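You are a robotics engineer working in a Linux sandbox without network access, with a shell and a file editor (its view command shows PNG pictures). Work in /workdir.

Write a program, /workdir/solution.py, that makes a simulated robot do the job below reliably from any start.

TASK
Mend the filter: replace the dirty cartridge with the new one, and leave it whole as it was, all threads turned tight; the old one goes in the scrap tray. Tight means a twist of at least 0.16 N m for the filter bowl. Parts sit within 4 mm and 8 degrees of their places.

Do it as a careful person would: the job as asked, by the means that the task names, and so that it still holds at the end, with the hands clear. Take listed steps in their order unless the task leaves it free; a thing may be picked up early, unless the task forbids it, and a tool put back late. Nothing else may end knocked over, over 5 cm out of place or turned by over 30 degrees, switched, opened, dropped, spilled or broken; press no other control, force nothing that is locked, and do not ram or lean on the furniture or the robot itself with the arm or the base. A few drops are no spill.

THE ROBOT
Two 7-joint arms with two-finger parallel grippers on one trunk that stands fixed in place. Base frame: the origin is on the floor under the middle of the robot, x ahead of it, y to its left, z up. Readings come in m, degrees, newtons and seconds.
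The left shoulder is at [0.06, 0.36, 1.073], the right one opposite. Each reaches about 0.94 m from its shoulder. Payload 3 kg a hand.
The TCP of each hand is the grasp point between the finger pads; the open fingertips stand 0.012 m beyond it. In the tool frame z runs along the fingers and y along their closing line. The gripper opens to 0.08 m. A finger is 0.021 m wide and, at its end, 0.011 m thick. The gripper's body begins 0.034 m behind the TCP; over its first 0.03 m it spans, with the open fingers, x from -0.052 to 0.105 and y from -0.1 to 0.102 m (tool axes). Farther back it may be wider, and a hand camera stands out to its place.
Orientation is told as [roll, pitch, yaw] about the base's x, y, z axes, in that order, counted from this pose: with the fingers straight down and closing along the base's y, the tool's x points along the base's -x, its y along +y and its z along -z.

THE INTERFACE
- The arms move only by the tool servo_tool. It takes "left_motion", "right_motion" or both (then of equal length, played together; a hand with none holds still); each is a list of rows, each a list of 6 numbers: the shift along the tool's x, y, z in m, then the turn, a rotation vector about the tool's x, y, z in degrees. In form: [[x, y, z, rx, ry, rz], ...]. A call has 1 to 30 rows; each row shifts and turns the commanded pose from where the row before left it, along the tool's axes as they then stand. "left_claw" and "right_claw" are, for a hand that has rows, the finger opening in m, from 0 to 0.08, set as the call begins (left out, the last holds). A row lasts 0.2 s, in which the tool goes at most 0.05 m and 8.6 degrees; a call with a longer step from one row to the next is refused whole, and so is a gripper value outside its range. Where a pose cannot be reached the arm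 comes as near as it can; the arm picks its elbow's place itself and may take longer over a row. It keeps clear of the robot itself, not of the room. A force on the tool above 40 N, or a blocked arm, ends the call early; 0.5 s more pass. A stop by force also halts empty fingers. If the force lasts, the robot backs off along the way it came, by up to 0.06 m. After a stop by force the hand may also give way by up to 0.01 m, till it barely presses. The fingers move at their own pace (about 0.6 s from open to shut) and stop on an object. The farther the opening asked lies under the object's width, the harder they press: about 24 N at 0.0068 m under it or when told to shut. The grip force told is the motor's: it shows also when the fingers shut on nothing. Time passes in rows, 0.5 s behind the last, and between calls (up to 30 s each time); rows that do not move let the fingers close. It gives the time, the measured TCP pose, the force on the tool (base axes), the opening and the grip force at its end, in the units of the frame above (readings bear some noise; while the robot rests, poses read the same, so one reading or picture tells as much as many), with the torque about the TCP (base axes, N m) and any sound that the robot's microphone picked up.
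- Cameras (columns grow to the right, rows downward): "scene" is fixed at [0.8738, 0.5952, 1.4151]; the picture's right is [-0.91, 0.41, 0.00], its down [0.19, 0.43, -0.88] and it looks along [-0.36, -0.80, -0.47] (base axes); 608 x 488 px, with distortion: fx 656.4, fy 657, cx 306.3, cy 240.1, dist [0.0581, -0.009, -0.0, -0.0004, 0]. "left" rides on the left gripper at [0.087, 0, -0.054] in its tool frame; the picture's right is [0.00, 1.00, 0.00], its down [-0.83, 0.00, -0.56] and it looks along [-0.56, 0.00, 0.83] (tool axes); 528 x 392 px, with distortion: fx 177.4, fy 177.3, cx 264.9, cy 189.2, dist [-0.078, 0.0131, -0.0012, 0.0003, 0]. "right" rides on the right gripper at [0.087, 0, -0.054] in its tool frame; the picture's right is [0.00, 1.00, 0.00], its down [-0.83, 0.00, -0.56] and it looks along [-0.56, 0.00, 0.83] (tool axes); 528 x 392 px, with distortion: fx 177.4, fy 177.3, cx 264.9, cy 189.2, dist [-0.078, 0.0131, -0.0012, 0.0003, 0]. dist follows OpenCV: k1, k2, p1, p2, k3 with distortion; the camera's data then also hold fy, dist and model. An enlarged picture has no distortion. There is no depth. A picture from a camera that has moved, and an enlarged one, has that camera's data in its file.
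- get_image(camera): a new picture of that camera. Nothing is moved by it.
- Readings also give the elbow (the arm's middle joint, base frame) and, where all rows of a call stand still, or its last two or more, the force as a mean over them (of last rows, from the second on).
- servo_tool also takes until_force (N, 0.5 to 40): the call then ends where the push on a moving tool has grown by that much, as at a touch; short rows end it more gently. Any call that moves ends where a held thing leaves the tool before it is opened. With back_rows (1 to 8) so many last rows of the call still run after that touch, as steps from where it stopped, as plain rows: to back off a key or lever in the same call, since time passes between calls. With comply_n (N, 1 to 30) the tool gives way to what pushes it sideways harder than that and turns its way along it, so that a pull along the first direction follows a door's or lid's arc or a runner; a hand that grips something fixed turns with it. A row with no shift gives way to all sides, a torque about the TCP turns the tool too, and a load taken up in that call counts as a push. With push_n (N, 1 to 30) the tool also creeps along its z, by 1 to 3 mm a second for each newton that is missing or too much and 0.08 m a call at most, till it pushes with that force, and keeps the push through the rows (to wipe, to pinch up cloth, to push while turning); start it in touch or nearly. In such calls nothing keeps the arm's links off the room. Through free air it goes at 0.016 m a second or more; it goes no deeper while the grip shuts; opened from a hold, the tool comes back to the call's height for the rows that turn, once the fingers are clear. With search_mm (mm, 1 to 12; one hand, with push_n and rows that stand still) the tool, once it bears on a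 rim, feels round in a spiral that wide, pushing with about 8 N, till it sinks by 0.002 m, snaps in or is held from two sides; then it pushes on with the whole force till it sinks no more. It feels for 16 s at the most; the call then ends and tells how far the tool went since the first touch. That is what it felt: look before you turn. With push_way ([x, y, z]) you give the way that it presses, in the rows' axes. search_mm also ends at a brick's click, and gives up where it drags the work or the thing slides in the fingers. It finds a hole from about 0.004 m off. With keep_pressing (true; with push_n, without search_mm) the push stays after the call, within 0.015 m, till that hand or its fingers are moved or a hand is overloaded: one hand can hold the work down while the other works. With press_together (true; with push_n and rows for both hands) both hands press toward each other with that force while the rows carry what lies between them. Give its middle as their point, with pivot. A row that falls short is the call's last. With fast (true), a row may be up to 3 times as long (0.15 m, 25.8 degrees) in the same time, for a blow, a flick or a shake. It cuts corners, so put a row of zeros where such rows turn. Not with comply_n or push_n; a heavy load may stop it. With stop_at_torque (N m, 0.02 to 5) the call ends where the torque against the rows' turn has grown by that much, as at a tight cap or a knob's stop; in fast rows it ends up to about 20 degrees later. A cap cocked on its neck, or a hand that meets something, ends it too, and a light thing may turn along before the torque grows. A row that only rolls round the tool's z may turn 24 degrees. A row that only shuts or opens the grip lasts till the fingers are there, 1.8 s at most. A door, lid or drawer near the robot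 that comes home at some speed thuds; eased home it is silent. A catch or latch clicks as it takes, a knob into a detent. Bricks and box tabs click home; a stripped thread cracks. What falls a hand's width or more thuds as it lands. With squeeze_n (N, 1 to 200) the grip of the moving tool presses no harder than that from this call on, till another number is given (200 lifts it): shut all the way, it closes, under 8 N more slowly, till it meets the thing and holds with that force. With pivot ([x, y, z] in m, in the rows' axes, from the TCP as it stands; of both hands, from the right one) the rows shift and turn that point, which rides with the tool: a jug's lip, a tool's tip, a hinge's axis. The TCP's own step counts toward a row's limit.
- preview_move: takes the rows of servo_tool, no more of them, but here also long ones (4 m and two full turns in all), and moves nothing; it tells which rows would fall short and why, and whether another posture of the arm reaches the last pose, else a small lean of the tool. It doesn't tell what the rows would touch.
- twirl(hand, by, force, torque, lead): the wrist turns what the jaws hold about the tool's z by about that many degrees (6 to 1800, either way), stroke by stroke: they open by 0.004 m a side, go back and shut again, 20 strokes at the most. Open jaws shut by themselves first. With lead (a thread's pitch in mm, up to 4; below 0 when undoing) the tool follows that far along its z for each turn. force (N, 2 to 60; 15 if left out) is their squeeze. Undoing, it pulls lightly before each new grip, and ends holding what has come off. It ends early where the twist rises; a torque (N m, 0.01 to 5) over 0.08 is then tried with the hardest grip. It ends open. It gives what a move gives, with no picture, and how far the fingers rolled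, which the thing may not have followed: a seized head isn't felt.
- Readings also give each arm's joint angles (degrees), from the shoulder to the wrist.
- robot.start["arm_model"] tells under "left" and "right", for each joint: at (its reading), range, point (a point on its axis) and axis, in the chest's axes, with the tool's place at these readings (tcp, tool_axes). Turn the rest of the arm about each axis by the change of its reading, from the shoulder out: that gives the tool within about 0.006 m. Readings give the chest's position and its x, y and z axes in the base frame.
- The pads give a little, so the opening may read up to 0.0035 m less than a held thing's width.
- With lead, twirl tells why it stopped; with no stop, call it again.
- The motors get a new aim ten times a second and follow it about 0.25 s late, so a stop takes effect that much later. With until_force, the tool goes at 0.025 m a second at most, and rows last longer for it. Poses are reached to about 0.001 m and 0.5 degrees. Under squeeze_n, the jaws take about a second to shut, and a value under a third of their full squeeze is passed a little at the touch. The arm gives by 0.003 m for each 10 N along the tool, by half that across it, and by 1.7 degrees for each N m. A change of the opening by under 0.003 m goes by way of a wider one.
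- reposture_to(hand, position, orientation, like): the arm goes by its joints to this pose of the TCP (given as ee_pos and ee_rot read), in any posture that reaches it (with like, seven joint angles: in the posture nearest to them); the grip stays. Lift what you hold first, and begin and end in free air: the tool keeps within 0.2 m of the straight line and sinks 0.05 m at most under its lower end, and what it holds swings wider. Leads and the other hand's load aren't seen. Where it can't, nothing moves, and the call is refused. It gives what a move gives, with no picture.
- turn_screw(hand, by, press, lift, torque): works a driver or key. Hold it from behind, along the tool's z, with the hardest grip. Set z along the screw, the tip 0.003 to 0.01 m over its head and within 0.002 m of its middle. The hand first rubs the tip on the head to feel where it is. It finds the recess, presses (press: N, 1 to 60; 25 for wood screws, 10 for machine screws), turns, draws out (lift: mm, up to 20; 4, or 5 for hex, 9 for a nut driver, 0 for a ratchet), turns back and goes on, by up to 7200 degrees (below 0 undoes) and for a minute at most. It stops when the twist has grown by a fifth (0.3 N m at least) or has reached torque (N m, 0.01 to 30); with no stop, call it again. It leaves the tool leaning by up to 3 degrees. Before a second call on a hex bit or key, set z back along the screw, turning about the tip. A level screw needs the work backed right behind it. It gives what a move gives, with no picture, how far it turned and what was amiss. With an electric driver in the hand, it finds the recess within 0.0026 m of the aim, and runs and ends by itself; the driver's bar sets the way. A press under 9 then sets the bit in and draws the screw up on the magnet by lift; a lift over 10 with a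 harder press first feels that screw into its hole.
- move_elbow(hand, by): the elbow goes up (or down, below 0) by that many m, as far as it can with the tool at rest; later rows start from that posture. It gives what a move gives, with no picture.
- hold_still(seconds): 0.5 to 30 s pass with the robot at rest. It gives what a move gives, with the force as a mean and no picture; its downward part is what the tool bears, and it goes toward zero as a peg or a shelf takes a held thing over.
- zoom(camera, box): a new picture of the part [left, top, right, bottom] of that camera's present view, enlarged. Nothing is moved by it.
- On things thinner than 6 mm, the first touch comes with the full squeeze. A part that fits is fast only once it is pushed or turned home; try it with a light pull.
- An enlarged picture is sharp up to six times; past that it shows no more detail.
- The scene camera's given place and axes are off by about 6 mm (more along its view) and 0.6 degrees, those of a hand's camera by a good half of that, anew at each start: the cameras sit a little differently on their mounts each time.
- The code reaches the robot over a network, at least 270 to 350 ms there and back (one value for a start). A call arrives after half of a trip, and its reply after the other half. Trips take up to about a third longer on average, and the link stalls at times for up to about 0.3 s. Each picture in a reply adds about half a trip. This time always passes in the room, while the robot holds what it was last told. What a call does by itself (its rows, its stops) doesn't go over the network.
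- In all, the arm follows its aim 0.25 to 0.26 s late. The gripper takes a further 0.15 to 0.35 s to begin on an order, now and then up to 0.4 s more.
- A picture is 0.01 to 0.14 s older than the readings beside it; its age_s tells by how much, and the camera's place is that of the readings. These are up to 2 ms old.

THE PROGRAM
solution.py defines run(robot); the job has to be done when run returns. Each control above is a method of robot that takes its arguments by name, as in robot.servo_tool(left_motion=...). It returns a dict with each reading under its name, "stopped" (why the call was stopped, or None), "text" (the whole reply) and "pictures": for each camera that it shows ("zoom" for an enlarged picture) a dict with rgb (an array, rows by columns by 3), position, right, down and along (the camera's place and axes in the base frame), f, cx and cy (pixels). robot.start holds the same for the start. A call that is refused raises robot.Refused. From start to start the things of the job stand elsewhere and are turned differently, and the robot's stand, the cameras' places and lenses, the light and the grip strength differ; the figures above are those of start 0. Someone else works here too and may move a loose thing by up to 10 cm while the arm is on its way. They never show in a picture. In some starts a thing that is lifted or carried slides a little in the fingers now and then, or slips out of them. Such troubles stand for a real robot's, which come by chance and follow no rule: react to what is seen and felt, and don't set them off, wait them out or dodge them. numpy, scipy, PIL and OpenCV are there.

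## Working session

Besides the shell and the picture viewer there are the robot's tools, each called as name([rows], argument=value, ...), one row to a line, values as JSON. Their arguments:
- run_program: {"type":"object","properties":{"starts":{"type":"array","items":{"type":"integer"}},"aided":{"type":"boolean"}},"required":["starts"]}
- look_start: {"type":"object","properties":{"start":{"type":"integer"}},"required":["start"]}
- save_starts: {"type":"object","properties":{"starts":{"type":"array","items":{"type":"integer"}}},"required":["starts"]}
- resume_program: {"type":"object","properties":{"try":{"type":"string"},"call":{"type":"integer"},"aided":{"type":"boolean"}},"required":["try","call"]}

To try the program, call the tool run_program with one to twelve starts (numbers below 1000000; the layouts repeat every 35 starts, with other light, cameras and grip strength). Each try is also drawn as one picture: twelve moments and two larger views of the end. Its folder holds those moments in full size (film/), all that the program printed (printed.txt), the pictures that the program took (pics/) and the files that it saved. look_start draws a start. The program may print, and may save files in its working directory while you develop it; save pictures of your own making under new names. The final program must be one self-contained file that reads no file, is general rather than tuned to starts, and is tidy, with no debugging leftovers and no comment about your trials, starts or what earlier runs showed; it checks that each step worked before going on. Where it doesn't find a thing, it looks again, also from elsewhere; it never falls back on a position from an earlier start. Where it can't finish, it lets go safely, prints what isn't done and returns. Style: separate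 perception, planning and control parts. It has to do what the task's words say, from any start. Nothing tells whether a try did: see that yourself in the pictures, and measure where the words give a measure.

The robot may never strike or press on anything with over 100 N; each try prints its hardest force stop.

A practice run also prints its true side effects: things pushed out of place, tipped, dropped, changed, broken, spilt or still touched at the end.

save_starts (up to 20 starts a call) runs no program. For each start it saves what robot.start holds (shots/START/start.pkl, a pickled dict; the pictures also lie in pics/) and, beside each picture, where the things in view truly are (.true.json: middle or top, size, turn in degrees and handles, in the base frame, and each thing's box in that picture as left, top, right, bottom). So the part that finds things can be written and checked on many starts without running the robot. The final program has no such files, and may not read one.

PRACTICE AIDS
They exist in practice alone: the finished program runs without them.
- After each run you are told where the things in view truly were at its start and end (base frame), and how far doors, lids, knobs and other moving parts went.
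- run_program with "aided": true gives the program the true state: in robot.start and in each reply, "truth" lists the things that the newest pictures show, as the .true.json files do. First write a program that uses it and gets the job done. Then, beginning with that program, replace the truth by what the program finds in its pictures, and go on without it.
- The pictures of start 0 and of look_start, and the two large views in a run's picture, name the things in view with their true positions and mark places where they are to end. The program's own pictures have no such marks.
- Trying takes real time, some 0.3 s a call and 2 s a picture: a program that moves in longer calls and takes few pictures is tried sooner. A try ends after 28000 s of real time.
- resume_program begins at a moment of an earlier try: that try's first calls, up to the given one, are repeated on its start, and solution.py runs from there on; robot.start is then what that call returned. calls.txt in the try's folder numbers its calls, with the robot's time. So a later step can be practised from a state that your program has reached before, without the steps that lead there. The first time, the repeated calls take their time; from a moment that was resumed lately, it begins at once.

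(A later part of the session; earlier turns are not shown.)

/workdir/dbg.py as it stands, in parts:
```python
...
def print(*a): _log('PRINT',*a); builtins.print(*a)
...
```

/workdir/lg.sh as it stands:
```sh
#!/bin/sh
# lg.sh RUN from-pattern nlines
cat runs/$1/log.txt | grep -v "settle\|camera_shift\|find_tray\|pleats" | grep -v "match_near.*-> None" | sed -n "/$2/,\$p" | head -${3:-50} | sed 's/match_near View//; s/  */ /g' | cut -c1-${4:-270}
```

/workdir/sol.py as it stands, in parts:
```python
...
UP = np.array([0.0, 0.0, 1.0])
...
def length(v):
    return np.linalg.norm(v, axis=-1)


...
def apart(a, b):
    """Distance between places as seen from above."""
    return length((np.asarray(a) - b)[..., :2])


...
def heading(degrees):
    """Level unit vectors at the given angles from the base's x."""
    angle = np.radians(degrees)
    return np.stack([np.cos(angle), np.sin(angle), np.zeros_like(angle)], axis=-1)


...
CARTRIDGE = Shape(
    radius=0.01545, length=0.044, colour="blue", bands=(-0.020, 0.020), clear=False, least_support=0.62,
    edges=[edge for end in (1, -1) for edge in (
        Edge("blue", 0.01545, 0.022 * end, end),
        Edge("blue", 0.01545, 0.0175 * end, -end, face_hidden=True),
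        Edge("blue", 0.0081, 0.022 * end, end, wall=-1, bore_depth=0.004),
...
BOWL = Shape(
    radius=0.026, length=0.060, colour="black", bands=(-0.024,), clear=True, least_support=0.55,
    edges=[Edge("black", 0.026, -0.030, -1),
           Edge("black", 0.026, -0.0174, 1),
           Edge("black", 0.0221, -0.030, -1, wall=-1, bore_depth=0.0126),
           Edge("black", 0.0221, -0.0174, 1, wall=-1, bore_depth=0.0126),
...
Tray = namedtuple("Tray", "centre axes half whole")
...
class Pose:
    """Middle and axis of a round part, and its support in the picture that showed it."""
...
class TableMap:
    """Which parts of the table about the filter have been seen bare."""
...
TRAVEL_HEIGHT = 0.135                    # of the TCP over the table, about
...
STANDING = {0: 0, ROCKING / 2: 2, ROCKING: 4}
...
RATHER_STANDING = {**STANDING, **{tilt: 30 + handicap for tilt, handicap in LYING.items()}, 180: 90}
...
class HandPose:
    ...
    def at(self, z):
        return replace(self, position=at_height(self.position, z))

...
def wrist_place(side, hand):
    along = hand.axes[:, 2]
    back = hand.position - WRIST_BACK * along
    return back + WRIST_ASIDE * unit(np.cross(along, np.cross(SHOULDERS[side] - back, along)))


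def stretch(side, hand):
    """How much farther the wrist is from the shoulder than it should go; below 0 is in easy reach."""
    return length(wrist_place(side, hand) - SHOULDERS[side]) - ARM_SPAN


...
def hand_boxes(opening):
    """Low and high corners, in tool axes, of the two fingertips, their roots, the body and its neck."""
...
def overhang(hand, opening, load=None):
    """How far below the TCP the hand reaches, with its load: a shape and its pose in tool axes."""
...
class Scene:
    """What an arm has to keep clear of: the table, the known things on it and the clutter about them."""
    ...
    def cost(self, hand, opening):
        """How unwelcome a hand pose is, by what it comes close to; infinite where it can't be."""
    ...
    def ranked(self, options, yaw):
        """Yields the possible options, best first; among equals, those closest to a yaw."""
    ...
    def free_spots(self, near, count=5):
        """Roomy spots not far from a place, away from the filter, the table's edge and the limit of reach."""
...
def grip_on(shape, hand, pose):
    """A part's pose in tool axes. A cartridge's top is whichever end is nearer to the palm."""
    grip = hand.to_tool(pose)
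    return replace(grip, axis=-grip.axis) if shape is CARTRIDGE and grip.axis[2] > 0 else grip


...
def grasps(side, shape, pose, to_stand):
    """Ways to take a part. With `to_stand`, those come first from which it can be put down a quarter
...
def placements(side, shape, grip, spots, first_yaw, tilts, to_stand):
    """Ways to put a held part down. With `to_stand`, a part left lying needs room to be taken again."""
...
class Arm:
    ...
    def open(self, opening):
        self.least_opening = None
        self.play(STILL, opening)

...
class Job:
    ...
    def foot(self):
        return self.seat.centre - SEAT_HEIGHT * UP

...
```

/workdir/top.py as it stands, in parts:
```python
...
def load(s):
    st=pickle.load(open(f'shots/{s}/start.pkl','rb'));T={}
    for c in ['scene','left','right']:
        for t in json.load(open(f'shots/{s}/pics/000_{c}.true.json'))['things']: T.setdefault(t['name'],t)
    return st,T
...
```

View /workdir/runs/024_start80/film.png

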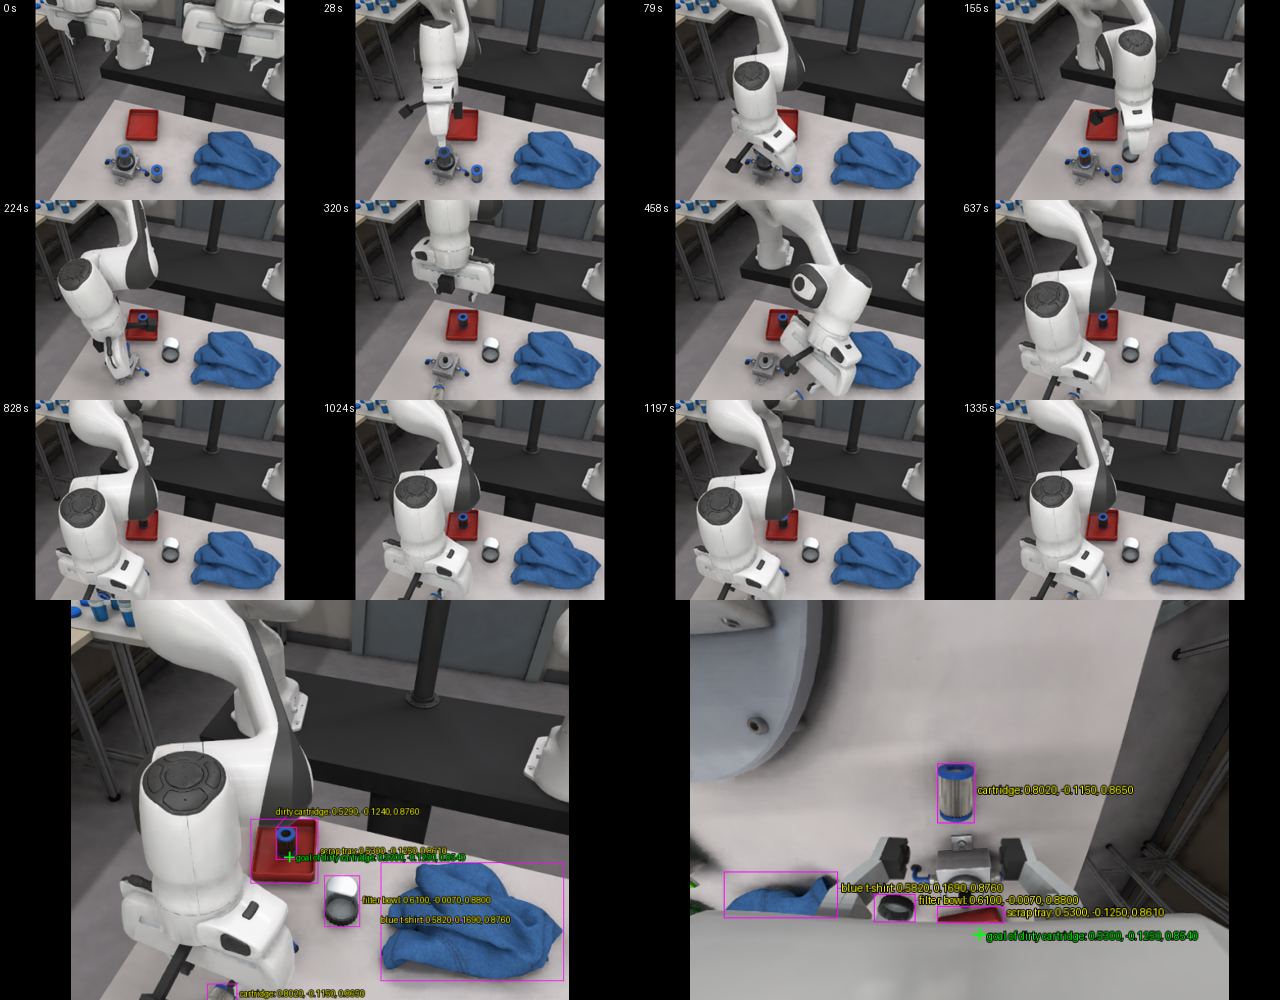

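```bash
cd /workdir; ./lg.sh 024_start80 seat_new 130 250
```

```text
[87 188] >> seat_new filter[610 -7 880]t0y-114 dirty [ 529 -124 876]t0y-61 cartri[692 -23 872]t0y-111
[88 188] choose [..1962] -> O(0.0 H([693. -21.8 875.7] yaw -60 lean [12.1 7. ]) 0.049) 
[90 198] CART P([693. -21.8 870.7] tilt 0.1 hd 14 s 1.00) [0.016 0.016 0.016] -> P([692. -23.2 871.6] tilt 0.2 hd 91 s 0.98) filter[610 -7 880]t0y-114 dirty [ 529 -124 876]t0y-61 cartri[692 -23 872]t0y-111 
[92 206] feel [H([696.3 -30.5 910.5] yaw -60 lean [12.1 7. ]),H([692. -23.2 876.6] yaw -60 lean [12.1 7. ])] -> False H([690.5 -22.6 874.8] yaw -60 lean [12.2 7.1]) op 0.0491
[93 206] CART P([692. -23.2 871.6] tilt 0.2 hd 91 s 0.98) [0.008 0.008 0.008] -> P([691.4 -22.5 871.6] tilt 0.2 hd -79 s 0.98) filter[610 -7 880]t0y-114 dirty [ 529 -124 876]t0y-61 cartri[692 -23 872]t0y-111 
[96 212] close_on 0.0309 -> None H([691.9 -23. 877.1] yaw -60 lean [11.9 7. ]) op 0.0298
[97 214] feel [H([691.9 -23. 885.1] yaw -60 lean [11.9 7. ])] 6 0.0020 -> False H([692.2 -23.6 884.8] yaw -60 lean [11.9 7. ]) op 0.0298
[97 214] pull_free -> True H([692.2 -23.6 884.8] yaw -60 lean [11.9 7. ]) op 0.0298
[100 216] CART P([691.2 -24.5 941.7] tilt 0.2 hd 68 s 0.98) [0.006 0.006 0.016] -> P([691. -24.1 952. ] tilt 0.4 hd -172 s 0.99) filter[610 -7 880]t0y-114 dirty [ 529 -124 876]t0y-61 cartri[691 -24 953]t0y-111 
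[101 216] choose [..18] -> O(0.0 H([ 690.1 -115. 915. ] yaw -60 lean [11.8 7.4]) 0.049) 
[103 220] CART P([ 691.1 -115. 941.5] tilt 0.1 hd -108 s 0.99) [0.006 0.006 0.016] -> P([ 691. -115.2 951.5] tilt 0.5 hd -9 s 0.99) filter[610 -7 880]t0y-114 dirty [ 529 -124 876]t0y-61 cartri[ 691 -115 951]t0y-111 
[106 225] CART P([ 690.3 -115.3 923.4] tilt 0.2 hd -80 s 0.99) [0.006 0.006 0.016] -> P([ 690.1 -115. 933.7] tilt 0.3 hd -62 s 0.98) filter[610 -7 880]t0y-114 dirty [ 529 -124 876]t0y-61 cartri[ 690 -115 934]t0y-111 
[107 231] feel [H([ 690.5 -115.3 908.8] yaw -60 lean [12. 6.9])] 7 0.0020 -> False H([ 691. -115.2 914.8] yaw -60 lean [12. 6.9]) op 0.0298
[107 231] PRINT Setback: the new cartridge didn't come to rest on the filter.
[107 231] >> make_safe filter[610 -7 880]t0y-114 dirty [ 529 -124 876]t0y-61 cartri[ 691 -115 910]t0y-111
[108 233] feel [H([ 691. -115.2 922.8] yaw -60 lean [12. 6.9])] 6 0.0020 -> False H([ 691. -115.6 919.1] yaw -60 lean [12. 6.9]) op 0.0298
[108 233] pull_free -> True H([ 691. -115.6 919.1] yaw -60 lean [12. 6.9]) op 0.0298
[111 234] CART P([ 690.6 -115.3 942.8] tilt 0.2 hd -63 s 0.98) [0.006 0.006 0.016] -> P([ 690.7 -115.4 952.4] tilt 0.3 hd -83 s 0.99) filter[610 -7 880]t0y-114 dirty [ 529 -124 876]t0y-61 cartri[ 691 -115 953]t0y-111 
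[111 234] >> put_aside filter[610 -7 880]t0y-114 dirty [ 529 -124 876]t0y-61 cartri[ 691 -115 953]t0y-111
[111 234] free_spots [ 0.691 -0.1156 0.9577] -> [S([0.666 0.025] 10.2),S([ 0.774 -0.039] 12.4),S([ 0.802 -0.115] 13.1),S([ 0.754 -0.003] 13.7),S([0.706 0.037] 13.9)] 
[112 234] choose [..270] -> O(15.1 H([ 801.8 -114.1 879.6] yaw -60 lean [2.1 1.3]) 0.049) 
[115 244] feel [H([ 802.2 -114.1 868.9] yaw -60 lean [2. 1.1])] 4 0.0030 -> True H([ 802.2 -114.4 879.8] yaw -60 lean [2.1 1.2]) op 0.0295
[119 248] CART P([ 802.5 -115.1 874.6] tilt 11.1 hd 121 s 0.99) [0.012 0.012 0.012] -> P([ 804.7 -118.6 871.4] tilt 0.2 hd 167 s 0.99) filter[610 -7 880]t0y-114 dirty [ 529 -124 876]t0y-61 cartri[ 805 -118 872]t0y-89 
[119 248] >> review [new cartridge] filter[610 -7 880]t0y-114 dirty [ 529 -124 876]t0y-61 cartri[ 805 -118 872]t0y-89
[122 252] CART P([ 804.7 -118.6 871.4] tilt 0.2 hd 167 s 0.99) [0.014 0.014 0.014] -> P([ 804.8 -118.6 872. ] tilt 0.2 hd -49 s 1.00) filter[610 -7 880]t0y-114 dirty [ 529 -124 876]t0y-61 cartri[ 805 -118 872]t0y-89 
[122 252] >> review [bowl,dirty cartridge,new cartridge] filter[610 -7 880]t0y-114 dirty [ 529 -124 876]t0y-61 cartri[ 805 -118 872]t0y-89
[125 256] BOWL P([609.7 -6.9 879.9] tilt 0.3 hd 39 s 0.92) [0.014 0.014 0.014] -> P([610.6 -6.1 879.9] tilt 0.3 hd 1 s 0.92) filter[610 -7 880]t0y-114 dirty [ 529 -124 876]t0y-61 cartri[ 805 -118 872]t0y-89 
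[126 256] CART P([ 528.4 -124.1 875.3] tilt 0.2 hd 74 s 1.00) [0.014 0.014 0.014] -> P([ 528.9 -123.3 875.2] tilt 0.2 hd -128 s 0.99) filter[610 -7 880]t0y-114 dirty [ 529 -124 876]t0y-61 cartri[ 805 -118 872]t0y-89 
[127 256] CART P([ 804.8 -118.6 872. ] tilt 0.2 hd -49 s 1.00) [0.014 0.014 0.014] -> P([ 805.6 -118.2 872.2] tilt 0.3 hd -49 s 1.00) filter[610 -7 880]t0y-114 dirty [ 529 -124 876]t0y-61 cartri[ 805 -118 872]t0y-89 
[127 256] >> seat_new filter[610 -7 880]t0y-114 dirty [ 529 -124 876]t0y-61 cartri[ 805 -118 872]t0y-89
[128 256] choose [..1962] -> O(0.0 H([ 805.6 -118.2 877.2] yaw 0 lean [0. 0.]) 0.049) 
[130 267] CART P([ 805.6 -118.2 872.2] tilt 0.3 hd -49 s 1.00) [0.016 0.016 0.016] -> P([ 804.7 -118.2 873.2] tilt 0.3 hd -34 s 1.00) filter[610 -7 880]t0y-114 dirty [ 529 -124 876]t0y-61 cartri[ 805 -118 872]t0y-89 
[134 278] feel [H([ 804.7 -118.2 913.2] yaw 0 lean [0. 0.]),H([ 804.7 -118.2 878.2] yaw 0 lean [0. 0.])] -> False H([ 804.2 -119.7 878.3] yaw 0 lean [-0.4 0.1]) op 0.0486
[135 278] CART P([ 804.7 -118.2 873.2] tilt 0.3 hd -34 s 1.00) [0.008 0.008 0.008] -> P([ 804.8 -118.7 871.8] tilt 0.6 hd -17 s 1.00) filter[610 -7 880]t0y-114 dirty [ 529 -124 876]t0y-61 cartri[ 805 -118 872]t0y-89 
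[137 283] close_on 0.0309 -> None H([ 804.8 -117.8 877. ] yaw 0 lean [ 0.2 -0.2]) op 0.0303
[138 285] feel [H([ 804.8 -117.8 885. ] yaw 0 lean [ 0.2 -0.2])] 6 0.0020 -> False H([ 805.6 -117.3 884.9] yaw 0 lean [ 0.2 -0.2]) op 0.0303
[138 285] pull_free -> True H([ 805.6 -117.3 884.9] yaw 0 lean [ 0.2 -0.2]) op 0.0303
[141 287] CART P([ 805. -119. 941.8] tilt 0.4 hd -25 s 1.00) [0.006 0.006 0.016] -> P([ 805.5 -119.2 950.5] tilt 0.6 hd -16 s 0.99) filter[610 -7 880]t0y-114 dirty [ 529 -124 876]t0y-61 cartri[ 805 -119 951]t0y-89 
[142 287] choose [..18] -> O(0.0 H([ 689.6 -114.7 914.9] yaw 0 lean [ 0. -0.7]) 0.049) 
[143 293] TEXT servo_tool ['stopped in row 6 (right hand): the held thing left the tool; the commanded pose is now the measured one']
[143 293] PRINT Setback: the part slipped out of the fingers.
[143 293] >> make_safe filter[610 -7 880]t0y-114 dirty [ 529 -124 876]t0y-61 cartri[ 780 -102 865]t90y-76
[145 294] >> review [bowl,dirty cartridge,new cartridge] filter[610 -7 880]t0y-114 dirty [ 529 -124 876]t0y-61 cartri[ 780 -102 865]t90y-76
[148 296] BOWL P([610.6 -6.1 879.9] tilt 0.3 hd 1 s 0.92) [0.014 0.014 0.014] -> P([610.6 -5.9 879. ] tilt 0.3 hd 134 s 0.91) filter[610 -7 880]t0y-114 dirty [ 529 -124 876]t0y-61 cartri[ 780 -102 865]t90y-76 
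[149 296] CART P([ 528.9 -123.3 875.2] tilt 0.2 hd -128 s 0.99) [0.014 0.014 0.014] -> P([ 528.8 -123.3 874.7] tilt 0.2 hd -132 s 1.00) filter[610 -7 880]t0y-114 dirty [ 529 -124 876]t0y-61 cartri[ 780 -102 865]t90y-76 
[160 296] search new cartridge -> None 
[168 345] CART P([ 780. -102.9 865.3] tilt 90.0 hd 15 s 0.95) [0.006 0.006 0.006] -> P([ 780.4 -102.3 863.7] tilt 89.9 hd -166 s 1.00) filter[610 -7 880]t0y-114 dirty [ 529 -124 876]t0y-61 cartri[ 780 -102 865]t90y-76 
[168 345] search new cartridge -> P([ 780.4 -102.3 863.7] tilt 89.9 hd -166 s 1.00) 
[168 345] >> move_aside new cartridge filter[610 -7 880]t0y-114 dirty [ 529 -124 876]t0y-61 cartri[ 780 -102 865]t90y-76
[169 345] choose [..1223] -> O(22.4 H([ 775.5 -103.5 867.7] yaw 194 lean [0. 0.]) 0.049) 
[171 367] CART P([ 780.4 -102.3 863.7] tilt 89.9 hd -166 s 1.00) [0.016 0.016 0.016] -> P([ 779.7 -102.5 864.6] tilt 89.1 hd -166 s 0.99) filter[610 -7 880]t0y-114 dirty [ 529 -124 876]t0y-61 cartri[ 780 -102 865]t90y-76 
[173 374] feel [H([ 774.9 -103.7 903.6] yaw 194 lean [0. 0.]),H([ 774.9 -103.7 868.6] yaw 194 lean [0. 0.])] -> False H([ 774.9 -105. 869.1] yaw 194 lean [ 0. -0.2]) op 0.0489
[174 374] CART P([ 779.7 -102.5 864.6] tilt 89.1 hd -166 s 0.99) [0.008 0.008 0.008] -> P([ 779.9 -102.6 864.3] tilt 89.2 hd -166 s 0.99) filter[610 -7 880]t0y-114 dirty [ 529 -124 876]t0y-61 cartri[ 780 -102 865]t90y-76 
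[179 382] close_on 0.0309 -> None H([ 774.5 -104.2 868.9] yaw 194 lean [ 0. -0.2]) op 0.0296
[180 384] feel [H([ 774.5 -104.2 876.9] yaw 194 lean [ 0. -0.2])] 6 0.0020 -> False H([ 774. -103.2 877.1] yaw 194 lean [ 0. -0.2]) op 0.0296
[180 384] pull_free -> True H([ 774. -103.2 877.1] yaw 194 lean [ 0. -0.2]) op 0.0296
[182 386] >> put_aside filter[610 -7 880]t0y-114 dirty [ 529 -124 876]t0y-61 cartri[ 781 -102 945]t90y-76
[182 386] free_spots [ 0.7753 -0.103 0.9491] -> [S([0.686 0.013] 8.7),S([0.734 0.017] 8.8),S([ 0.762 -0.015] 9.3),S([ 0.802 -0.115] 10.6),S([ 0.782 -0.059] 11.5)] 
[183 386] choose [..450] -> O(39.3 H([757.2 -12. 869.5] yaw 149 lean [-0.6 -0.9]) 0.049) 
[186 394] feel [H([756.9 -11.7 858.1] yaw 149 lean [-0.7 -1.1])] 4 0.0030 -> True H([756.1 -11.6 869.1] yaw 149 lean [-0.7 -1.1]) op 0.0296
[190 398] CART P([760.9 -14.5 864.9] tilt 90.2 hd 149 s 0.99) [0.012 0.012 0.012] -> P([760.7 -14.7 863.4] tilt 89.2 hd 149 s 0.99) filter[610 -7 880]t0y-114 dirty [ 529 -124 876]t0y-61 cartri[761 -15 865]t90y-121 
[190 398] >> move_aside new cartridge filter[610 -7 880]t0y-114 dirty [ 529 -124 876]t0y-61 cartri[761 -15 865]t90y-121
[191 398] choose [..1313] -> O(7.6 H([746.9 -6.3 870.2] yaw 149 lean [-16.6 -27.4]) 0.049) 
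[193 402] CART P([760.7 -14.7 863.4] tilt 89.2 hd 149 s 0.99) [0.016 0.016 0.016] -> P([761.5 -15.6 864.7] tilt 89.6 hd 149 s 1.00) filter[610 -7 880]t0y-114 dirty [ 529 -124 876]t0y-61 cartri[761 -15 865]t90y-121 
[195 409] feel [H([731.8 2.5 901.2] yaw 149 lean [-16.6 -27.4]),H([747.6 -7.1 871.5] yaw 149 lean [-16.6 -27.4])] -> False H([748. -6.1 870.9] yaw 149 lean [-16.9 -27.3]) op 0.0491
[196 409] CART P([761.5 -15.6 864.7] tilt 89.6 hd 149 s 1.00) [0.008 0.008 0.008] -> P([761.4 -14.4 864.2] tilt 86.7 hd 148 s 0.98) filter[610 -7 880]t0y-114 dirty [ 529 -124 876]t0y-61 cartri[761 -15 865]t90y-121 
[198 414] close_on 0.0309 -> None H([747.9 -7.3 872. ] yaw 149 lean [-16.3 -27.5]) op 0.0294
[199 416] feel [H([747.9 -7.3 880. ] yaw 149 lean [-16.3 -27.5])] 6 0.0020 -> False H([746.5 -6.4 880. ] yaw 149 lean [-16.3 -27.5]) op 0.0294
[199 416] pull_free -> True H([746.5 -6.4 880. ] yaw 149 lean [-16.3 -27.5]) op 0.0294
[201 418] PRINT Setback: the part slipped out of the fingers.
[201 418] >> make_safe filter[610 -7 880]t0y-114 dirty [ 529 -124 876]t0y-61 cartri[763 -9 865]t90y-120
[203 419] TEXT servo_tool ['stopped in row 1 (right hand): the held thing left the tool; the commanded pose is now the measured one']
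[203 419] PRINT Setback: stopped in row 1 (right hand): the held thing left the tool; the commanded pose is now the measured one.
[203 419] >> make_safe filter[610 -7 880]t0y-114 dirty [ 529 -124 876]t0y-61 cartri[763 -9 865]t90y-120
[205 421] >> review [bowl,dirty cartridge,new cartridge] filter[610 -7 880]t0y-114 dirty [ 529 -124 876]t0y-61 cartri[763 -9 865]t90y-120
[208 426] BOWL P([610.6 -5.9 879. ] tilt 0.3 hd 134 s 0.91) [0.014 0.014 0.014] -> P([611.2 -5.9 879.1] tilt 0.3 hd -130 s 0.92) filter[610 -7 880]t0y-114 dirty [ 529 -124 876]t0y-61 cartri[763 -9 865]t90y-120 
[209 426] CART P([ 528.8 -123.3 874.7] tilt 0.2 hd -132 s 1.00) [0.014 0.014 0.014] -> P([ 529.4 -123.4 875.1] tilt 0.2 hd -135 s 1.00) filter[610 -7 880]t0y-114 dirty [ 529 -124 876]t0y-61 cartri[763 -9 865]t90y-120 
[217 426] CART P([765. -9.9 865.3] tilt 90.0 hd -30 s 0.67) [0.006 0.006 0.006] -> P([764.2 -8.7 864.9] tilt 89.2 hd -31 s 0.99) filter[610 -7 880]t0y-114 dirty [ 529 -124 876]t0y-61 cartri[763 -9 865]t90y-120 
[217 426] search new cartridge -> P([764.2 -8.7 864.9] tilt 89.2 hd -31 s 0.99) 
[217 426] >> move_aside new cartridge filter[610 -7 880]t0y-114 dirty [ 529 -124 876]t0y-61 cartri[763 -9 865]t90y-120
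[218 426] choose [..1313] -> O(5.2 H([752.1 -1.5 868.3] yaw 149 lean [-16.4 -27.4]) 0.049) 
[220 458] CART P([764.2 -8.7 864.9] tilt 89.2 hd -31 s 0.99) [0.016 0.016 0.016] -> P([763.1 -8.9 864.6] tilt 89.7 hd -31 s 1.00) filter[610 -7 880]t0y-114 dirty [ 529 -124 876]t0y-61 cartri[763 -9 865]t90y-120 
[225 469] feel [H([735.1 7.9 897.7] yaw 149 lean [-16.4 -27.4]),H([751. -1.7 868. ] yaw 149 lean [-16.4 -27.4])] -> False H([751.7 -3.1 868.6] yaw 149 lean [-16.5 -27.4]) op 0.0491
[226 469] CART P([763.1 -8.9 864.6] tilt 89.7 hd -31 s 1.00) [0.008 0.008 0.008] -> P([763.2 -9.5 864.9] tilt 88.7 hd 150 s 0.97) filter[610 -7 880]t0y-114 dirty [ 529 -124 876]t0y-61 cartri[763 -9 865]t90y-120 
[228 474] close_on 0.0309 -> None H([751. -1.1 867.8] yaw 149 lean [-16.3 -27.5]) op 0.0298
[229 476] feel [H([751. -1.1 875.8] yaw 149 lean [-16.3 -27.5])] 6 0.0020 -> False H([751.2 -1. 875.9] yaw 149 lean [-16.3 -27.5]) op 0.0298
[229 476] pull_free -> True H([751.2 -1. 875.9] yaw 149 lean [-16.3 -27.5]) op 0.0298
[231 478] >> put_aside filter[610 -7 880]t0y-114 dirty [ 529 -124 876]t0y-61 cartri[764 -9 946]t91y-121
[231 478] free_spots [ 0.7513 -0.0019 0.9479] -> [S([0.734 0.017] 5.7),S([0.69 0.013] 6.2),S([ 0.762 -0.015] 7.1),S([ 0.778 -0.055] 11.8),S([0.722 0.057] 12.9)] 
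[232 478] choose [..540] -> O(39.1 H([750.4 -7.9 875.1] yaw 149 lean [-10.6 -17.8]) 0.049) 
[237 488] feel [H([750.6 -9.1 863.9] yaw 149 lean [-10.7 -17.7])] 4 0.0030 -> True H([750.4 -7.8 873.9] yaw 149 lean [-10.7 -17.8]) op 0.0293
[241 491] CART P([762. -14.8 868. ] tilt 79.1 hd 149 s 1.00) [0.012 0.012 0.012] -> P([761.4 -12.3 863.7] tilt 89.0 hd 148 s 1.00) filter[610 -7 880]t0y-114 dirty [ 529 -124 876]t0y-61 cartri[761 -12 865]t90y-122 
[241 491] >> review [new cartridge] filter[610 -7 880]t0y-114 dirty [ 529 -124 876]t0y-61 cartri[761 -12 865]t90y-122
[244 499] CART P([761.4 -12.3 863.7] tilt 89.0 hd 148 s 1.00) [0.014 0.014 0.014] -> P([762.5 -11.5 863.5] tilt 89.2 hd -32 s 0.99) filter[610 -7 880]t0y-114 dirty [ 529 -124 876]t0y-61 cartri[761 -12 865]t90y-122 
[244 499] >> move_aside new cartridge filter[610 -7 880]t0y-114 dirty [ 529 -124 876]t0y-61 cartri[761 -12 865]t90y-122
[245 499] choose [..1313] -> O(22.4 H([757.9 -8.6 867.5] yaw 148 lean [-3.2 -5.1]) 0.049) 
[247 507] CART P([762.5 -11.5 863.5] tilt 89.2 hd -32 s 0.99) [0.016 0.016 0.016] -> P([761.5 -12.2 864.8] tilt 89.1 hd 148 s 0.99) filter[610 -7 880]t0y-114 dirty [ 529 -124 876]t0y-61 cartri[761 -12 865]t90y-122 
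[250 516] feel [H([753.8 -7.4 903.6] yaw 148 lean [-3.2 -5.1]),H([756.9 -9.4 868.7] yaw 148 lean [-3.2 -5.1])] -> False H([756.6 -9.5 867.3] yaw 148 lean [-2.9 -5. ]) op 0.0493
[251 516] CART P([761.5 -12.2 864.8] tilt 89.1 hd 148 s 0.99) [0.008 0.008 0.008] -> P([761.2 -11.6 864. ] tilt 89.0 hd 148 s 1.00) filter[610 -7 880]t0y-114 dirty [ 529 -124 876]t0y-61 cartri[761 -12 865]t90y-122 
[253 522] close_on 0.0309 -> None H([756.9 -9. 868.4] yaw 148 lean [-3.4 -5.2]) op 0.0293
[254 524] feel [H([756.9 -9. 876.4] yaw 148 lean [-3.4 -5.2])] 6 0.0020 -> False H([757.4 -8.9 877.5] yaw 148 lean [-3.4 -5.2]) op 0.0293
[254 524] pull_free -> True H([757.4 -8.9 877.5] yaw 148 lean [-3.4 -5.2]) op 0.0293
[256 526] >> put_aside filter[610 -7 880]t0y-114 dirty [ 529 -124 876]t0y-61 cartri[762 -13 945]t90y-122
[256 526] free_spots [ 0.7577 -0.0101 0.9484] -> [S([0.734 0.017] 6.0),S([0.69 0.013] 6.5),S([ 0.762 -0.015] 6.8),S([ 0.778 -0.055] 11.5),S([ 0.802 -0.111] 13.1)] 
[257 526] choose [..450] -> O(36.8 H([757.2 -11.8 868.8] yaw 148 lean [-3.7 -6. ]) 0.049) 
[260 533] feel [H([757.7 -11.3 857.2] yaw 148 lean [-3.6 -6.2])] 4 0.0030 -> True H([756.4 -10.8 868.3] yaw 148 lean [-3.6 -6.2]) op 0.0293
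[264 536] CART P([761.2 -13.8 864.8] tilt 90.1 hd 148 s 0.99) [0.012 0.012 0.012] -> P([761.2 -14.1 863.6] tilt 89.1 hd 148 s 1.00) filter[610 -7 880]t0y-114 dirty [ 529 -124 876]t0y-61 cartri[761 -14 865]t90y-122 
[264 536] >> move_aside new cartridge filter[610 -7 880]t0y-114 dirty [ 529 -124 876]t0y-61 cartri[761 -14 865]t90y-122
[265 536] choose [..1313] -> O(7.6 H([747.4 -5.6 870.3] yaw 148 lean [-16.9 -27.2]) 0.049) 
[267 542] CART P([761.2 -14.1 863.6] tilt 89.1 hd 148 s 1.00) [0.016 0.016 0.016] -> P([761.3 -14.4 864.3] tilt 89.7 hd 148 s 1.00) filter[610 -7 880]t0y-114 dirty [ 529 -124 876]t0y-61 cartri[761 -14 865]t90y-122 
[270 550] feel [H([731.7 3.9 900.8] yaw 148 lean [-16.9 -27.2]),H([747.5 -5.9 871.1] yaw 148 lean [-16.9 -27.2])] -> False H([747.5 -5.8 870. ] yaw 148 lean [-16.9 -26.8]) op 0.0485
[271 550] CART P([761.3 -14.4 864.3] tilt 89.7 hd 148 s 1.00) [0.008 0.008 0.008] -> P([761.9 -14.2 864.2] tilt 87.8 hd 148 s 0.95) filter[610 -7 880]t0y-114 dirty [ 529 -124 876]t0y-61 cartri[761 -14 865]t90y-122 
[273 556] close_on 0.0309 -> None H([747.4 -6.5 871.3] yaw 148 lean [-17.3 -27.4]) op 0.0298
[274 557] feel [H([747.4 -6.5 879.3] yaw 148 lean [-17.3 -27.4])] 6 0.0020 -> False H([747. -5.3 880.3] yaw 148 lean [-17.3 -27.4]) op 0.0298
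[274 557] pull_free -> True H([747. -5.3 880.3] yaw 148 lean [-17.3 -27.4]) op 0.0298
[276 560] >> put_aside filter[610 -7 880]t0y-114 dirty [ 529 -124 876]t0y-61 cartri[762 -15 945]t90y-121
[276 560] free_spots [ 0.7479 -0.0065 0.9518] -> [S([0.734 0.017] 5.8),S([0.69 0.013] 6.2),S([ 0.762 -0.015] 7.1),S([ 0.778 -0.055] 11.8),S([0.722 0.057] 13.0)] 
[277 560] choose [..540] -> O(39.1 H([749.8 -7.3 879. ] yaw 148 lean [-11.4 -18.4]) 0.049) 
[282 566] TEXT servo_tool ['stopped in row 2 (right hand): the held thing left the tool; the commanded pose is now the measured one']
[282 566] PRINT Setback: the part slipped out of the fingers.
[282 566] >> make_safe filter[610 -7 880]t0y-114 dirty [ 529 -124 876]t0y-61 cartri[761 -10 865]t90y-121
[284 568] >> review [bowl,dirty cartridge,new cartridge] filter[610 -7 880]t0y-114 dirty [ 529 -124 876]t0y-61 cartri[761 -10 865]t90y-121
[287 573] BOWL P([611.2 -5.9 879.1] tilt 0.3 hd -130 s 0.92) [0.014 0.014 0.014] -> P([610.4 -5.6 878.8] tilt 0.2 hd -124 s 0.91) filter[610 -7 880]t0y-114 dirty [ 529 -124 876]t0y-61 cartri[761 -10 865]t90y-121 
[288 573] CART P([ 529.4 -123.4 875.1] tilt 0.2 hd -135 s 1.00) [0.014 0.014 0.014] -> P([ 528.6 -123. 874.7] tilt 0.2 hd -138 s 1.00) filter[610 -7 880]t0y-114 dirty [ 529 -124 876]t0y-61 cartri[761 -10 865]t90y-121 
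[289 573] CART P([762.5 -15.1 899.8] tilt 79.0 hd 148 s 1.00) [0.014 0.014 0.014] -> P([761.8 -9. 864.6] tilt 88.9 hd 147 s 0.72) filter[610 -7 880]t0y-114 dirty [ 529 -124 876]t0y-61 cartri[761 -10 865]t90y-121 
[295 573] CART P([762. -9.9 865.3] tilt 90.0 hd -30 s 0.69) [0.006 0.006 0.006] -> P([761.4 -9.4 864.3] tilt 89.2 hd -31 s 0.99) filter[610 -7 880]t0y-114 dirty [ 529 -124 876]t0y-61 cartri[761 -10 865]t90y-121 
[295 573] search new cartridge -> P([761.4 -9.4 864.3] tilt 89.2 hd -31 s 0.99) 
[295 573] >> move_aside new cartridge filter[610 -7 880]t0y-114 dirty [ 529 -124 876]t0y-61 cartri[761 -10 865]t90y-121
[296 573] choose [..1313] -> O(22.8 H([771.6 -15.7 864.3] yaw -31 lean [-0. 0.]) 0.049) 
[298 600] CART P([761.4 -9.4 864.3] tilt 89.2 hd -31 s 0.99) [0.016 0.016 0.016] -> P([761.2 -10. 864.1] tilt 89.1 hd -31 s 0.98) filter[610 -7 880]t0y-114 dirty [ 529 -124 876]t0y-61 cartri[761 -10 865]t90y-121 
```

```bash
cd /workdir && grep -E ">> |choose|PRINT|free_spots" runs/024_start80/log.txt | sed -n '/29[56] 573/,$p' | sed 's/filter\[.*cartri/ /; s/  */ /g' | cut -c1-170 | head -70; cat > t_p80.py <<'EOF'
import pickle,numpy as np,time
from sol import *
import sol
from itertools import islice
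def table(d):
    t=TableMap.__new__(TableMap);t.__dict__=pickle.load(open('runs/'+d+'/table.pkl','rb'));return t
def show(o):return f'{o.handicap:.1f} {(o.hand.position*1000).round()} yaw {o.hand.yaw:.0f} lean {o.hand.lean[:2].round()} op {o.opening:.3f}'
def parts(sc,hand,opening):
    floor=sc.table.foot[2];boxes=hand_boxes(opening)
    def gaps(points):
        local = ((points - hand.position) @ hand.axes)[:, None]
        return length(np.maximum(np.maximum(boxes[:, 0] - local, local - boxes[:, 1]), 0))
    distance = apart(sc.clutter, hand.position)
    clutter = sc.clutter[(distance > CARTRIDGE.radius + 0.008) & (distance < 0.25)]
    s=gaps(np.vstack([sc.solids, sc.solids - 0.012 * UP])).min(axis=1)
    return f"clear {1000*(hand.position[2]-overhang(hand,opening)-floor):.0f} stretch {1000*stretch(sc.side,hand):.0f}/{1000*stretch(sc.side, hand.at(floor + TRAVEL_HEIGHT)):.0f} fing {np.sum(gaps(clutter + 0.02 * UP)[:, :2] < 0.006)} body {np.sum(gaps(clutter + 0.075 * UP)[:, 4:] < 0.005)} solid {s.min()*1000:.0f}/{np.sum(s==0)} wristz {1000*(wrist_place(sc.side, hand)[2]-floor):.0f}"
def best(sc,opts,yaw,n=3):
    t0=time.time();r=list(islice(sc.ranked(opts,yaw),n))
    for o in r:print('   ',show(o),'cost',round(sc.cost(o.hand,o.opening),1),[round(sc.cost(h,o.opening),1) for h in o.sequels],parts(sc,o.hand,o.opening))
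    print('    t',round(time.time()-t0,1));return r
V=lambda *a:np.array(a)/1000
if __name__=='__main__':
    t=table('024_start80');tray=Tray(V(530,-125,854),heading(np.array([16.,106.])),np.array([0.05,0.06]),True)
    sc=Scene('right',t,[(BOWL,Pose(V(610,-7,880),UP)),(CARTRIDGE,Pose(V(529,-124,876),UP))],tray,[])
    p=Pose(V(763,-9,865),heading(np.array(149.)));o=best(sc,grasps('right',CARTRIDGE,p,True),149)[0]
    sp=sc.free_spots(o.hand.position);print([(s.place[:2].round(3),round(s.handicap,1)) for s in sp])
    g=grip_on(CARTRIDGE,o.hand,p)
    best(sc,placements('right',CARTRIDGE,g,sp,o.hand.yaw,RATHER_STANDING,True),o.hand.yaw)
    print('standing');best(sc,placements('right',CARTRIDGE,g,sp,o.hand.yaw,STANDING,True),o.hand.yaw,6)
    sp=sc.free_spots(o.hand.position,15);print([(s.place[:2].round(3),round(s.handicap,1)) for s in sp])
    print('standing');best(sc,placements('right',CARTRIDGE,g,sp,o.hand.yaw,STANDING,True),o.hand.yaw,6)
EOF
python t_p80.py
```

```text
[295 573] >> move_aside new cartridge [761 -10 865]t90y-121
[296 573] choose [..1313] -> O(22.8 H([771.6 -15.7 864.3] yaw -31 lean [-0. 0.]) 0.049) 
[310 620] >> put_aside [760 -9 945]t90y-121
[310 620] free_spots [ 0.7702 -0.0152 0.9453] -> [S([0.738 0.017] 6.4),S([ 0.762 -0.015] 6.9),S([0.69 0.013] 6.9),S([ 0.778 -0.055] 11.3),S([ 0.802 -0.111] 12.8)] 
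[311 620] choose [..450] -> O(42.8 H([ 790.4 -110.6 865.6] yaw 179 lean [-0. -0.9]) 0.049) 
[318 637] >> move_aside new cartridge [ 802 -111 865]t90y89
[319 637] choose [..1313] -> O(22.4 H([ 796.5 -110.5 867.5] yaw 179 lean [-0.1 -6. ]) 0.049) 
[332 661] >> put_aside [ 802 -111 944]t90y89
[332 661] free_spots [ 0.7964 -0.1109 0.9468] -> [S([0.734 0.017] 9.2),S([0.686 0.013] 9.2),S([ 0.762 -0.015] 9.7),S([ 0.802 -0.115] 9.9),S([ 0.782 -0.059] 11.7)] 
[333 661] choose [..450] -> O(39.9 H([ 796.1 -114.8 868.4] yaw 179 lean [-0.1 -6.7]) 0.049) 
[340 672] >> move_aside new cartridge [ 803 -116 865]t90y90
[341 672] choose [..1313] -> O(20.0 H([ 807.8 -116.4 864.1] yaw 179 lean [-0. 0.]) 0.049) 
[351 692] >> put_aside [ 803 -115 945]t90y90
[351 692] free_spots [ 0.8078 -0.1152 0.9438] -> [S([0.734 0.017] 9.5),S([0.686 0.013] 9.6),S([ 0.802 -0.115] 9.9),S([ 0.762 -0.015] 9.9),S([ 0.782 -0.059] 12.0)] 
[352 692] choose [..450] -> O(39.9 H([ 807. -114.9 865.3] yaw 180 lean [-0. -0.9]) 0.049) 
[359 703] >> move_aside new cartridge [ 803 -115 865]t90y89
[360 703] choose [..1313] -> O(20.0 H([ 808.1 -115.7 864.4] yaw 179 lean [-0. 0.]) 0.049) 
[375 730] >> put_aside [ 803 -115 944]t90y89
[375 730] free_spots [ 0.8089 -0.1153 0.9445] -> [S([0.734 0.017] 9.5),S([0.686 0.013] 9.6),S([ 0.802 -0.115] 9.9),S([ 0.762 -0.015] 9.9),S([ 0.782 -0.059] 12.0)] 
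[376 730] choose [..450] -> O(39.9 H([ 807.5 -115. 866.2] yaw 179 lean [-0. -0.3]) 0.049) 
[383 741] >> move_aside new cartridge [ 802 -115 865]t90y89
[384 741] choose [..1313] -> O(22.4 H([ 796.4 -115.2 867.5] yaw 179 lean [-0.1 -6. ]) 0.049) 
[394 762] >> put_aside [ 803 -114 948]t90y87
[394 762] free_spots [ 0.7976 -0.1136 0.9503] -> [S([0.734 0.017] 9.3),S([0.686 0.013] 9.3),S([ 0.762 -0.015] 9.8),S([ 0.802 -0.115] 9.9),S([ 0.782 -0.059] 11.8)] 
[395 762] choose [..450] -> O(39.9 H([ 796.5 -114.7 869.6] yaw 178 lean [-0.1 -6.6]) 0.049) 
[402 774] >> move_aside new cartridge [ 802 -114 865]t90y88
[403 774] choose [..1313] -> O(20.0 H([ 807.3 -114.7 863.9] yaw 178 lean [-0. 0.]) 0.049) 
[413 794] >> put_aside [ 804 -114 946]t90y87
[413 794] free_spots [ 0.8083 -0.1146 0.9454] -> [S([0.734 0.017] 9.5),S([0.686 0.013] 9.6),S([ 0.802 -0.115] 9.9),S([ 0.762 -0.015] 9.9),S([ 0.782 -0.059] 12.0)] 
[414 794] choose [..450] -> O(39.9 H([ 807. -115. 865.2] yaw 178 lean [-0. -1.]) 0.049) 
[421 805] >> move_aside new cartridge [ 802 -106 865]t90y88
[422 805] choose [..1313] -> O(20.0 H([ 807.1 -106.5 864.3] yaw 178 lean [-0. 0.]) 0.049) 
[435 828] >> put_aside [ 801 -105 947]t90y88
[435 828] free_spots [ 0.8055 -0.105 0.945 ] -> [S([0.734 0.017] 9.2),S([0.686 0.013] 9.3),S([ 0.762 -0.015] 9.6),S([ 0.802 -0.111] 10.0),S([ 0.782 -0.059] 11.7)] 
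[436 828] choose [..450] -> O(40.0 H([ 806.8 -111. 865.4] yaw 178 lean [-0. -0.8]) 0.049) 
[443 840] >> move_aside new cartridge [ 803 -112 865]t90y88
[444 840] choose [..1313] -> O(20.0 H([ 807.4 -112. 864.1] yaw 178 lean [-0. 0.]) 0.049) 
[458 864] >> put_aside [ 802 -112 945]t90y88
[458 864] free_spots [ 0.8071 -0.1121 0.9439] -> [S([0.734 0.017] 9.4),S([0.686 0.013] 9.5),S([ 0.762 -0.015] 9.8),S([ 0.802 -0.115] 9.9),S([ 0.782 -0.059] 11.9)] 
[459 864] choose [..450] -> O(39.9 H([ 806.9 -115. 865.5] yaw 178 lean [-0. -1.]) 0.049) 
[466 875] >> move_aside new cartridge [ 802 -113 865]t90y89
[467 875] choose [..1313] -> O(22.4 H([ 796.5 -113.7 867.8] yaw 179 lean [-0.1 -6. ]) 0.049) 
[477 898] >> put_aside [ 802 -112 948]t90y88
[477 898] free_spots [ 0.796 -0.1123 0.9495] -> [S([0.734 0.017] 9.3),S([0.686 0.013] 9.3),S([ 0.762 -0.015] 9.7),S([ 0.802 -0.115] 9.9),S([ 0.782 -0.059] 11.8)] 
[478 898] choose [..450] -> O(39.9 H([ 796.5 -114.7 869.1] yaw 179 lean [-0.2 -7. ]) 0.049) 
[485 910] >> move_aside new cartridge [ 804 -116 865]t90y89
[486 910] choose [..1313] -> O(22.4 H([ 798. -116.1 867.6] yaw 179 lean [-0.1 -6. ]) 0.049) 
[498 935] >> put_aside [ 803 -115 944]t90y88
[498 935] free_spots [ 0.7977 -0.115 0.9477] -> [S([0.734 0.017] 9.3),S([0.686 0.013] 9.4),S([ 0.762 -0.015] 9.8),S([ 0.802 -0.115] 9.9),S([ 0.782 -0.059] 11.9)] 
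[499 935] choose [..450] -> O(39.9 H([ 796.8 -114.8 869.1] yaw 179 lean [-0.1 -7. ]) 0.049) 
[506 946] >> move_aside new cartridge [ 804 -116 865]t90y89
[507 946] choose [..1313] -> O(20.0 H([ 808.9 -116.2 864. ] yaw 179 lean [-0. 0.]) 0.049) 
[517 968] >> put_aside [ 804 -115 947]t90y89
[517 968] free_spots [ 0.809 -0.1151 0.9451] -> [S([0.734 0.017] 9.5),S([0.686 0.013] 9.6),S([ 0.802 -0.115] 9.9),S([ 0.762 -0.015] 9.9),S([ 0.782 -0.059] 12.0)] 
[518 968] choose [..450] -> O(39.9 H([ 807.3 -115. 864.9] yaw 179 lean [-0. -0.6]) 0.049) 
[525 980] >> move_aside new cartridge [ 802 -116 865]t90y89
[526 980] choose [..1313] -> O(20.0 H([ 807.1 -116.3 863.9] yaw 179 lean [-0. 0.]) 0.049) 
[540 1005] >> put_aside [ 802 -116 946]t91y89
[540 1005] free_spots [ 0.8079 -0.1166 0.9457] -> [S([0.734 0.017] 9.5),S([0.686 0.013] 9.6),S([ 0.802 -0.115] 9.9),S([ 0.762 -0.015] 10.0),S([ 0.782 -0.059] 12.0)] 
[541 1005] choose [..450] -> O(39.9 H([ 807.4 -115. 865.7] yaw 178 lean [-0. -1.]) 0.049) 
[548 1017] >> move_aside new cartridge [ 802 -104 865]t90y88
[549 1017] choose [..1313] -> O(22.4 H([ 796.6 -104.5 867.8] yaw 178 lean [-0.2 -6. ]) 0.049) 
[561 1039] >> put_aside [ 803 -104 945]t89y85
[561 1039] free_spots [ 0.7965 -0.1036 0.9477] -> [S([0.734 0.017] 9.0),S([0.686 0.013] 9.1),S([ 0.762 -0.015] 9.5),S([ 0.802 -0.111] 10.1),S([ 0.782 -0.059] 11.5)] 
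[562 1039] choose [..450] -> O(40.1 H([ 796.6 -110.7 869.3] yaw 178 lean [-0.2 -6.7]) 0.049) 
[569 1050] >> move_aside new cartridge [ 804 -112 865]t90y88
[570 1050] choose [..1313] -> O(20.0 H([ 808.4 -113.2 863.9] yaw 178 lean [-0. 0.]) 0.049) 
[583 1076] >> put_aside [ 804 -113 945]t90y88
[583 1076] free_spots [ 0.8085 -0.1133 0.9458] -> [S([0.734 0.017] 9.5),S([0.686 0.013] 9.5),S([ 0.762 -0.015] 9.9),S([ 0.802 -0.115] 9.9),S([ 0.782 -0.059] 11.9)] 
[584 1076] choose [..450] -> O(39.9 H([ 806.9 -115.1 865.1] yaw 177 lean [-0. -0.5]) 0.049) 
    5.2 [751.  -2. 868.] yaw 149 lean [-16. -27.] op 0.049 cost 9.1 [] clear 3 stretch -62/-60 fing 0 body 16 solid 4/0 wristz 178
    7.6 [749.  -1. 872.] yaw 149 lean [-16. -27.] op 0.049 cost 9.1 [] clear 6 stretch -64/-61 fing 0 body 15 solid 4/0 wristz 182
    20.0 [759.  -6. 865.] yaw 149 lean [-3. -5.] op 0.049 cost 0.5 [] clear 2 stretch -21/-12 fing 0 body 25 solid 12/0 wristz 216
    t 0.2
[(array([0.734, 0.017]), np.float64(5.7)), (array([0.686, 0.013]), np.float64(6.1)), (array([ 0.762, -0.015]), np.float64(7.1)), (array([ 0.778, -0.055]), np.float64(11.9)), (array([0.722, 0.057]), np.float64(12.9))]
    11.1 [763. -17. 890.] yaw -61 lean [-31. -17.] op 0.049 cost 22.6 [] clear 6 stretch -7/-3 fing 0 body 17 solid 1/0 wristz 213
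    39.1 [751.  -8. 875.] yaw 149 lean [-11. -18.] op 0.049 cost 0.0 [inf, np.float64(0.3), inf, inf] clear 10 stretch -53/-47 fing 0 body 1 solid 16/0 wristz 205
    41.1 [752.  -9. 881.] yaw 149 lean [-5. -9.] op 0.049 cost 0.4 [inf, np.float64(0.3), inf, inf] clear 17 stretch -35/-27 fing 0 body 18 solid 18/0 wristz 227
    t 0.7
standing
    11.1 [763. -17. 890.] yaw -61 lean [-31. -17.] op 0.049 cost 22.6 [] clear 6 stretch -7/-3 fing 0 body 17 solid 1/0 wristz 213
    16.9 [723.  56. 890.] yaw -46 lean [-26. -25.] op 0.049 cost 41.3 [] clear 6 stretch -26/-22 fing 0 body 133 solid 0/3 wristz 206
    15.9 [777. -53. 890.] yaw 104 lean [35.  9.] op 0.049 cost 44.1 [] clear 6 stretch -22/-18 fing 0 body 0 solid 0/8 wristz 208
    11.1 [761. -13. 890.] yaw 119 lean [31. 17.] op 0.049 cost 51.2 [] clear 6 stretch 5/10 fing 0 body 8 solid 0/13 wristz 217
    15.9 [779. -57. 890.] yaw -61 lean [-31. -17.] op 0.049 cost 49.5 [] clear 6 stretch -16/-11 fing 0 body 7 solid 0/15 wristz 211
    15.9 [779. -56. 890.] yaw -46 lean [-26. -25.] op 0.049 cost 51.2 [] clear 6 stretch -46/-43 fing 0 body 1 solid 0/18 wristz 200
    t 0.3
[(array([0.734, 0.017]), np.float64(5.7)), (array([0.686, 0.013]), np.float64(6.1)), (array([ 0.762, -0.015]), np.float64(7.1)), (array([ 0.778, -0.055]), np.float64(11.9)), (array([0.722, 0.057]), np.float64(12.9)), (array([ 0.802, -0.111]), np.float64(13.4)), (array([ 0.738, -0.047]), np.float64(15.9)), (array([ 0.618, -0.071]), np.float64(16.5)), (array([ 0.81 , -0.151]), np.float64(18.7)), (array([0.558, 0.029]), np.float64(20.1)), (array([ 0.55 , -0.019]), np.float64(22.6)), (array([ 0.77 , -0.143]), np.float64(24.0)), (array([ 0.786, -0.183]), np.float64(24.7)), (array([0.518, 0.013]), np.float64(26.3)), (array([ 0.746, -0.179]), np.float64(31.0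))]
standing
    17.4 [ 801. -109.  890.] yaw 104 lean [35.  9.] op 0.049 cost 0.0 [] clear 6 stretch -10/-6 fing 0 body 0 solid 28/0 wristz 212
    17.4 [ 802. -109.  890.] yaw 89 lean [36. -1.] op 0.049 cost 4.9 [] clear 6 stretch -41/-38 fing 0 body 0 solid 5/0 wristz 201
    22.7 [ 809. -149.  890.] yaw 104 lean [35.  9.] op 0.049 cost 0.6 [] clear 6 stretch -8/-3 fing 0 body 29 solid 45/0 wristz 214
    22.7 [ 810. -149.  890.] yaw 89 lean [36. -1.] op 0.049 cost 0.9 [] clear 6 stretch -39/-36 fing 0 body 43 solid 30/0 wristz 203
    22.7 [ 811. -149.  890.] yaw 74 lean [ 35. -10.] op 0.049 cost 1.0 [] clear 6 stretch -66/-64 fing 0 body 48 solid 12/0 wristz 191
    19.9 [737. -45. 890.] yaw 134 lean [26. 25.] op 0.049 cost 5.3 [] clear 6 stretch 5/11 fing 0 body 0 solid 7/0 wristz 229
    t 0.4
```

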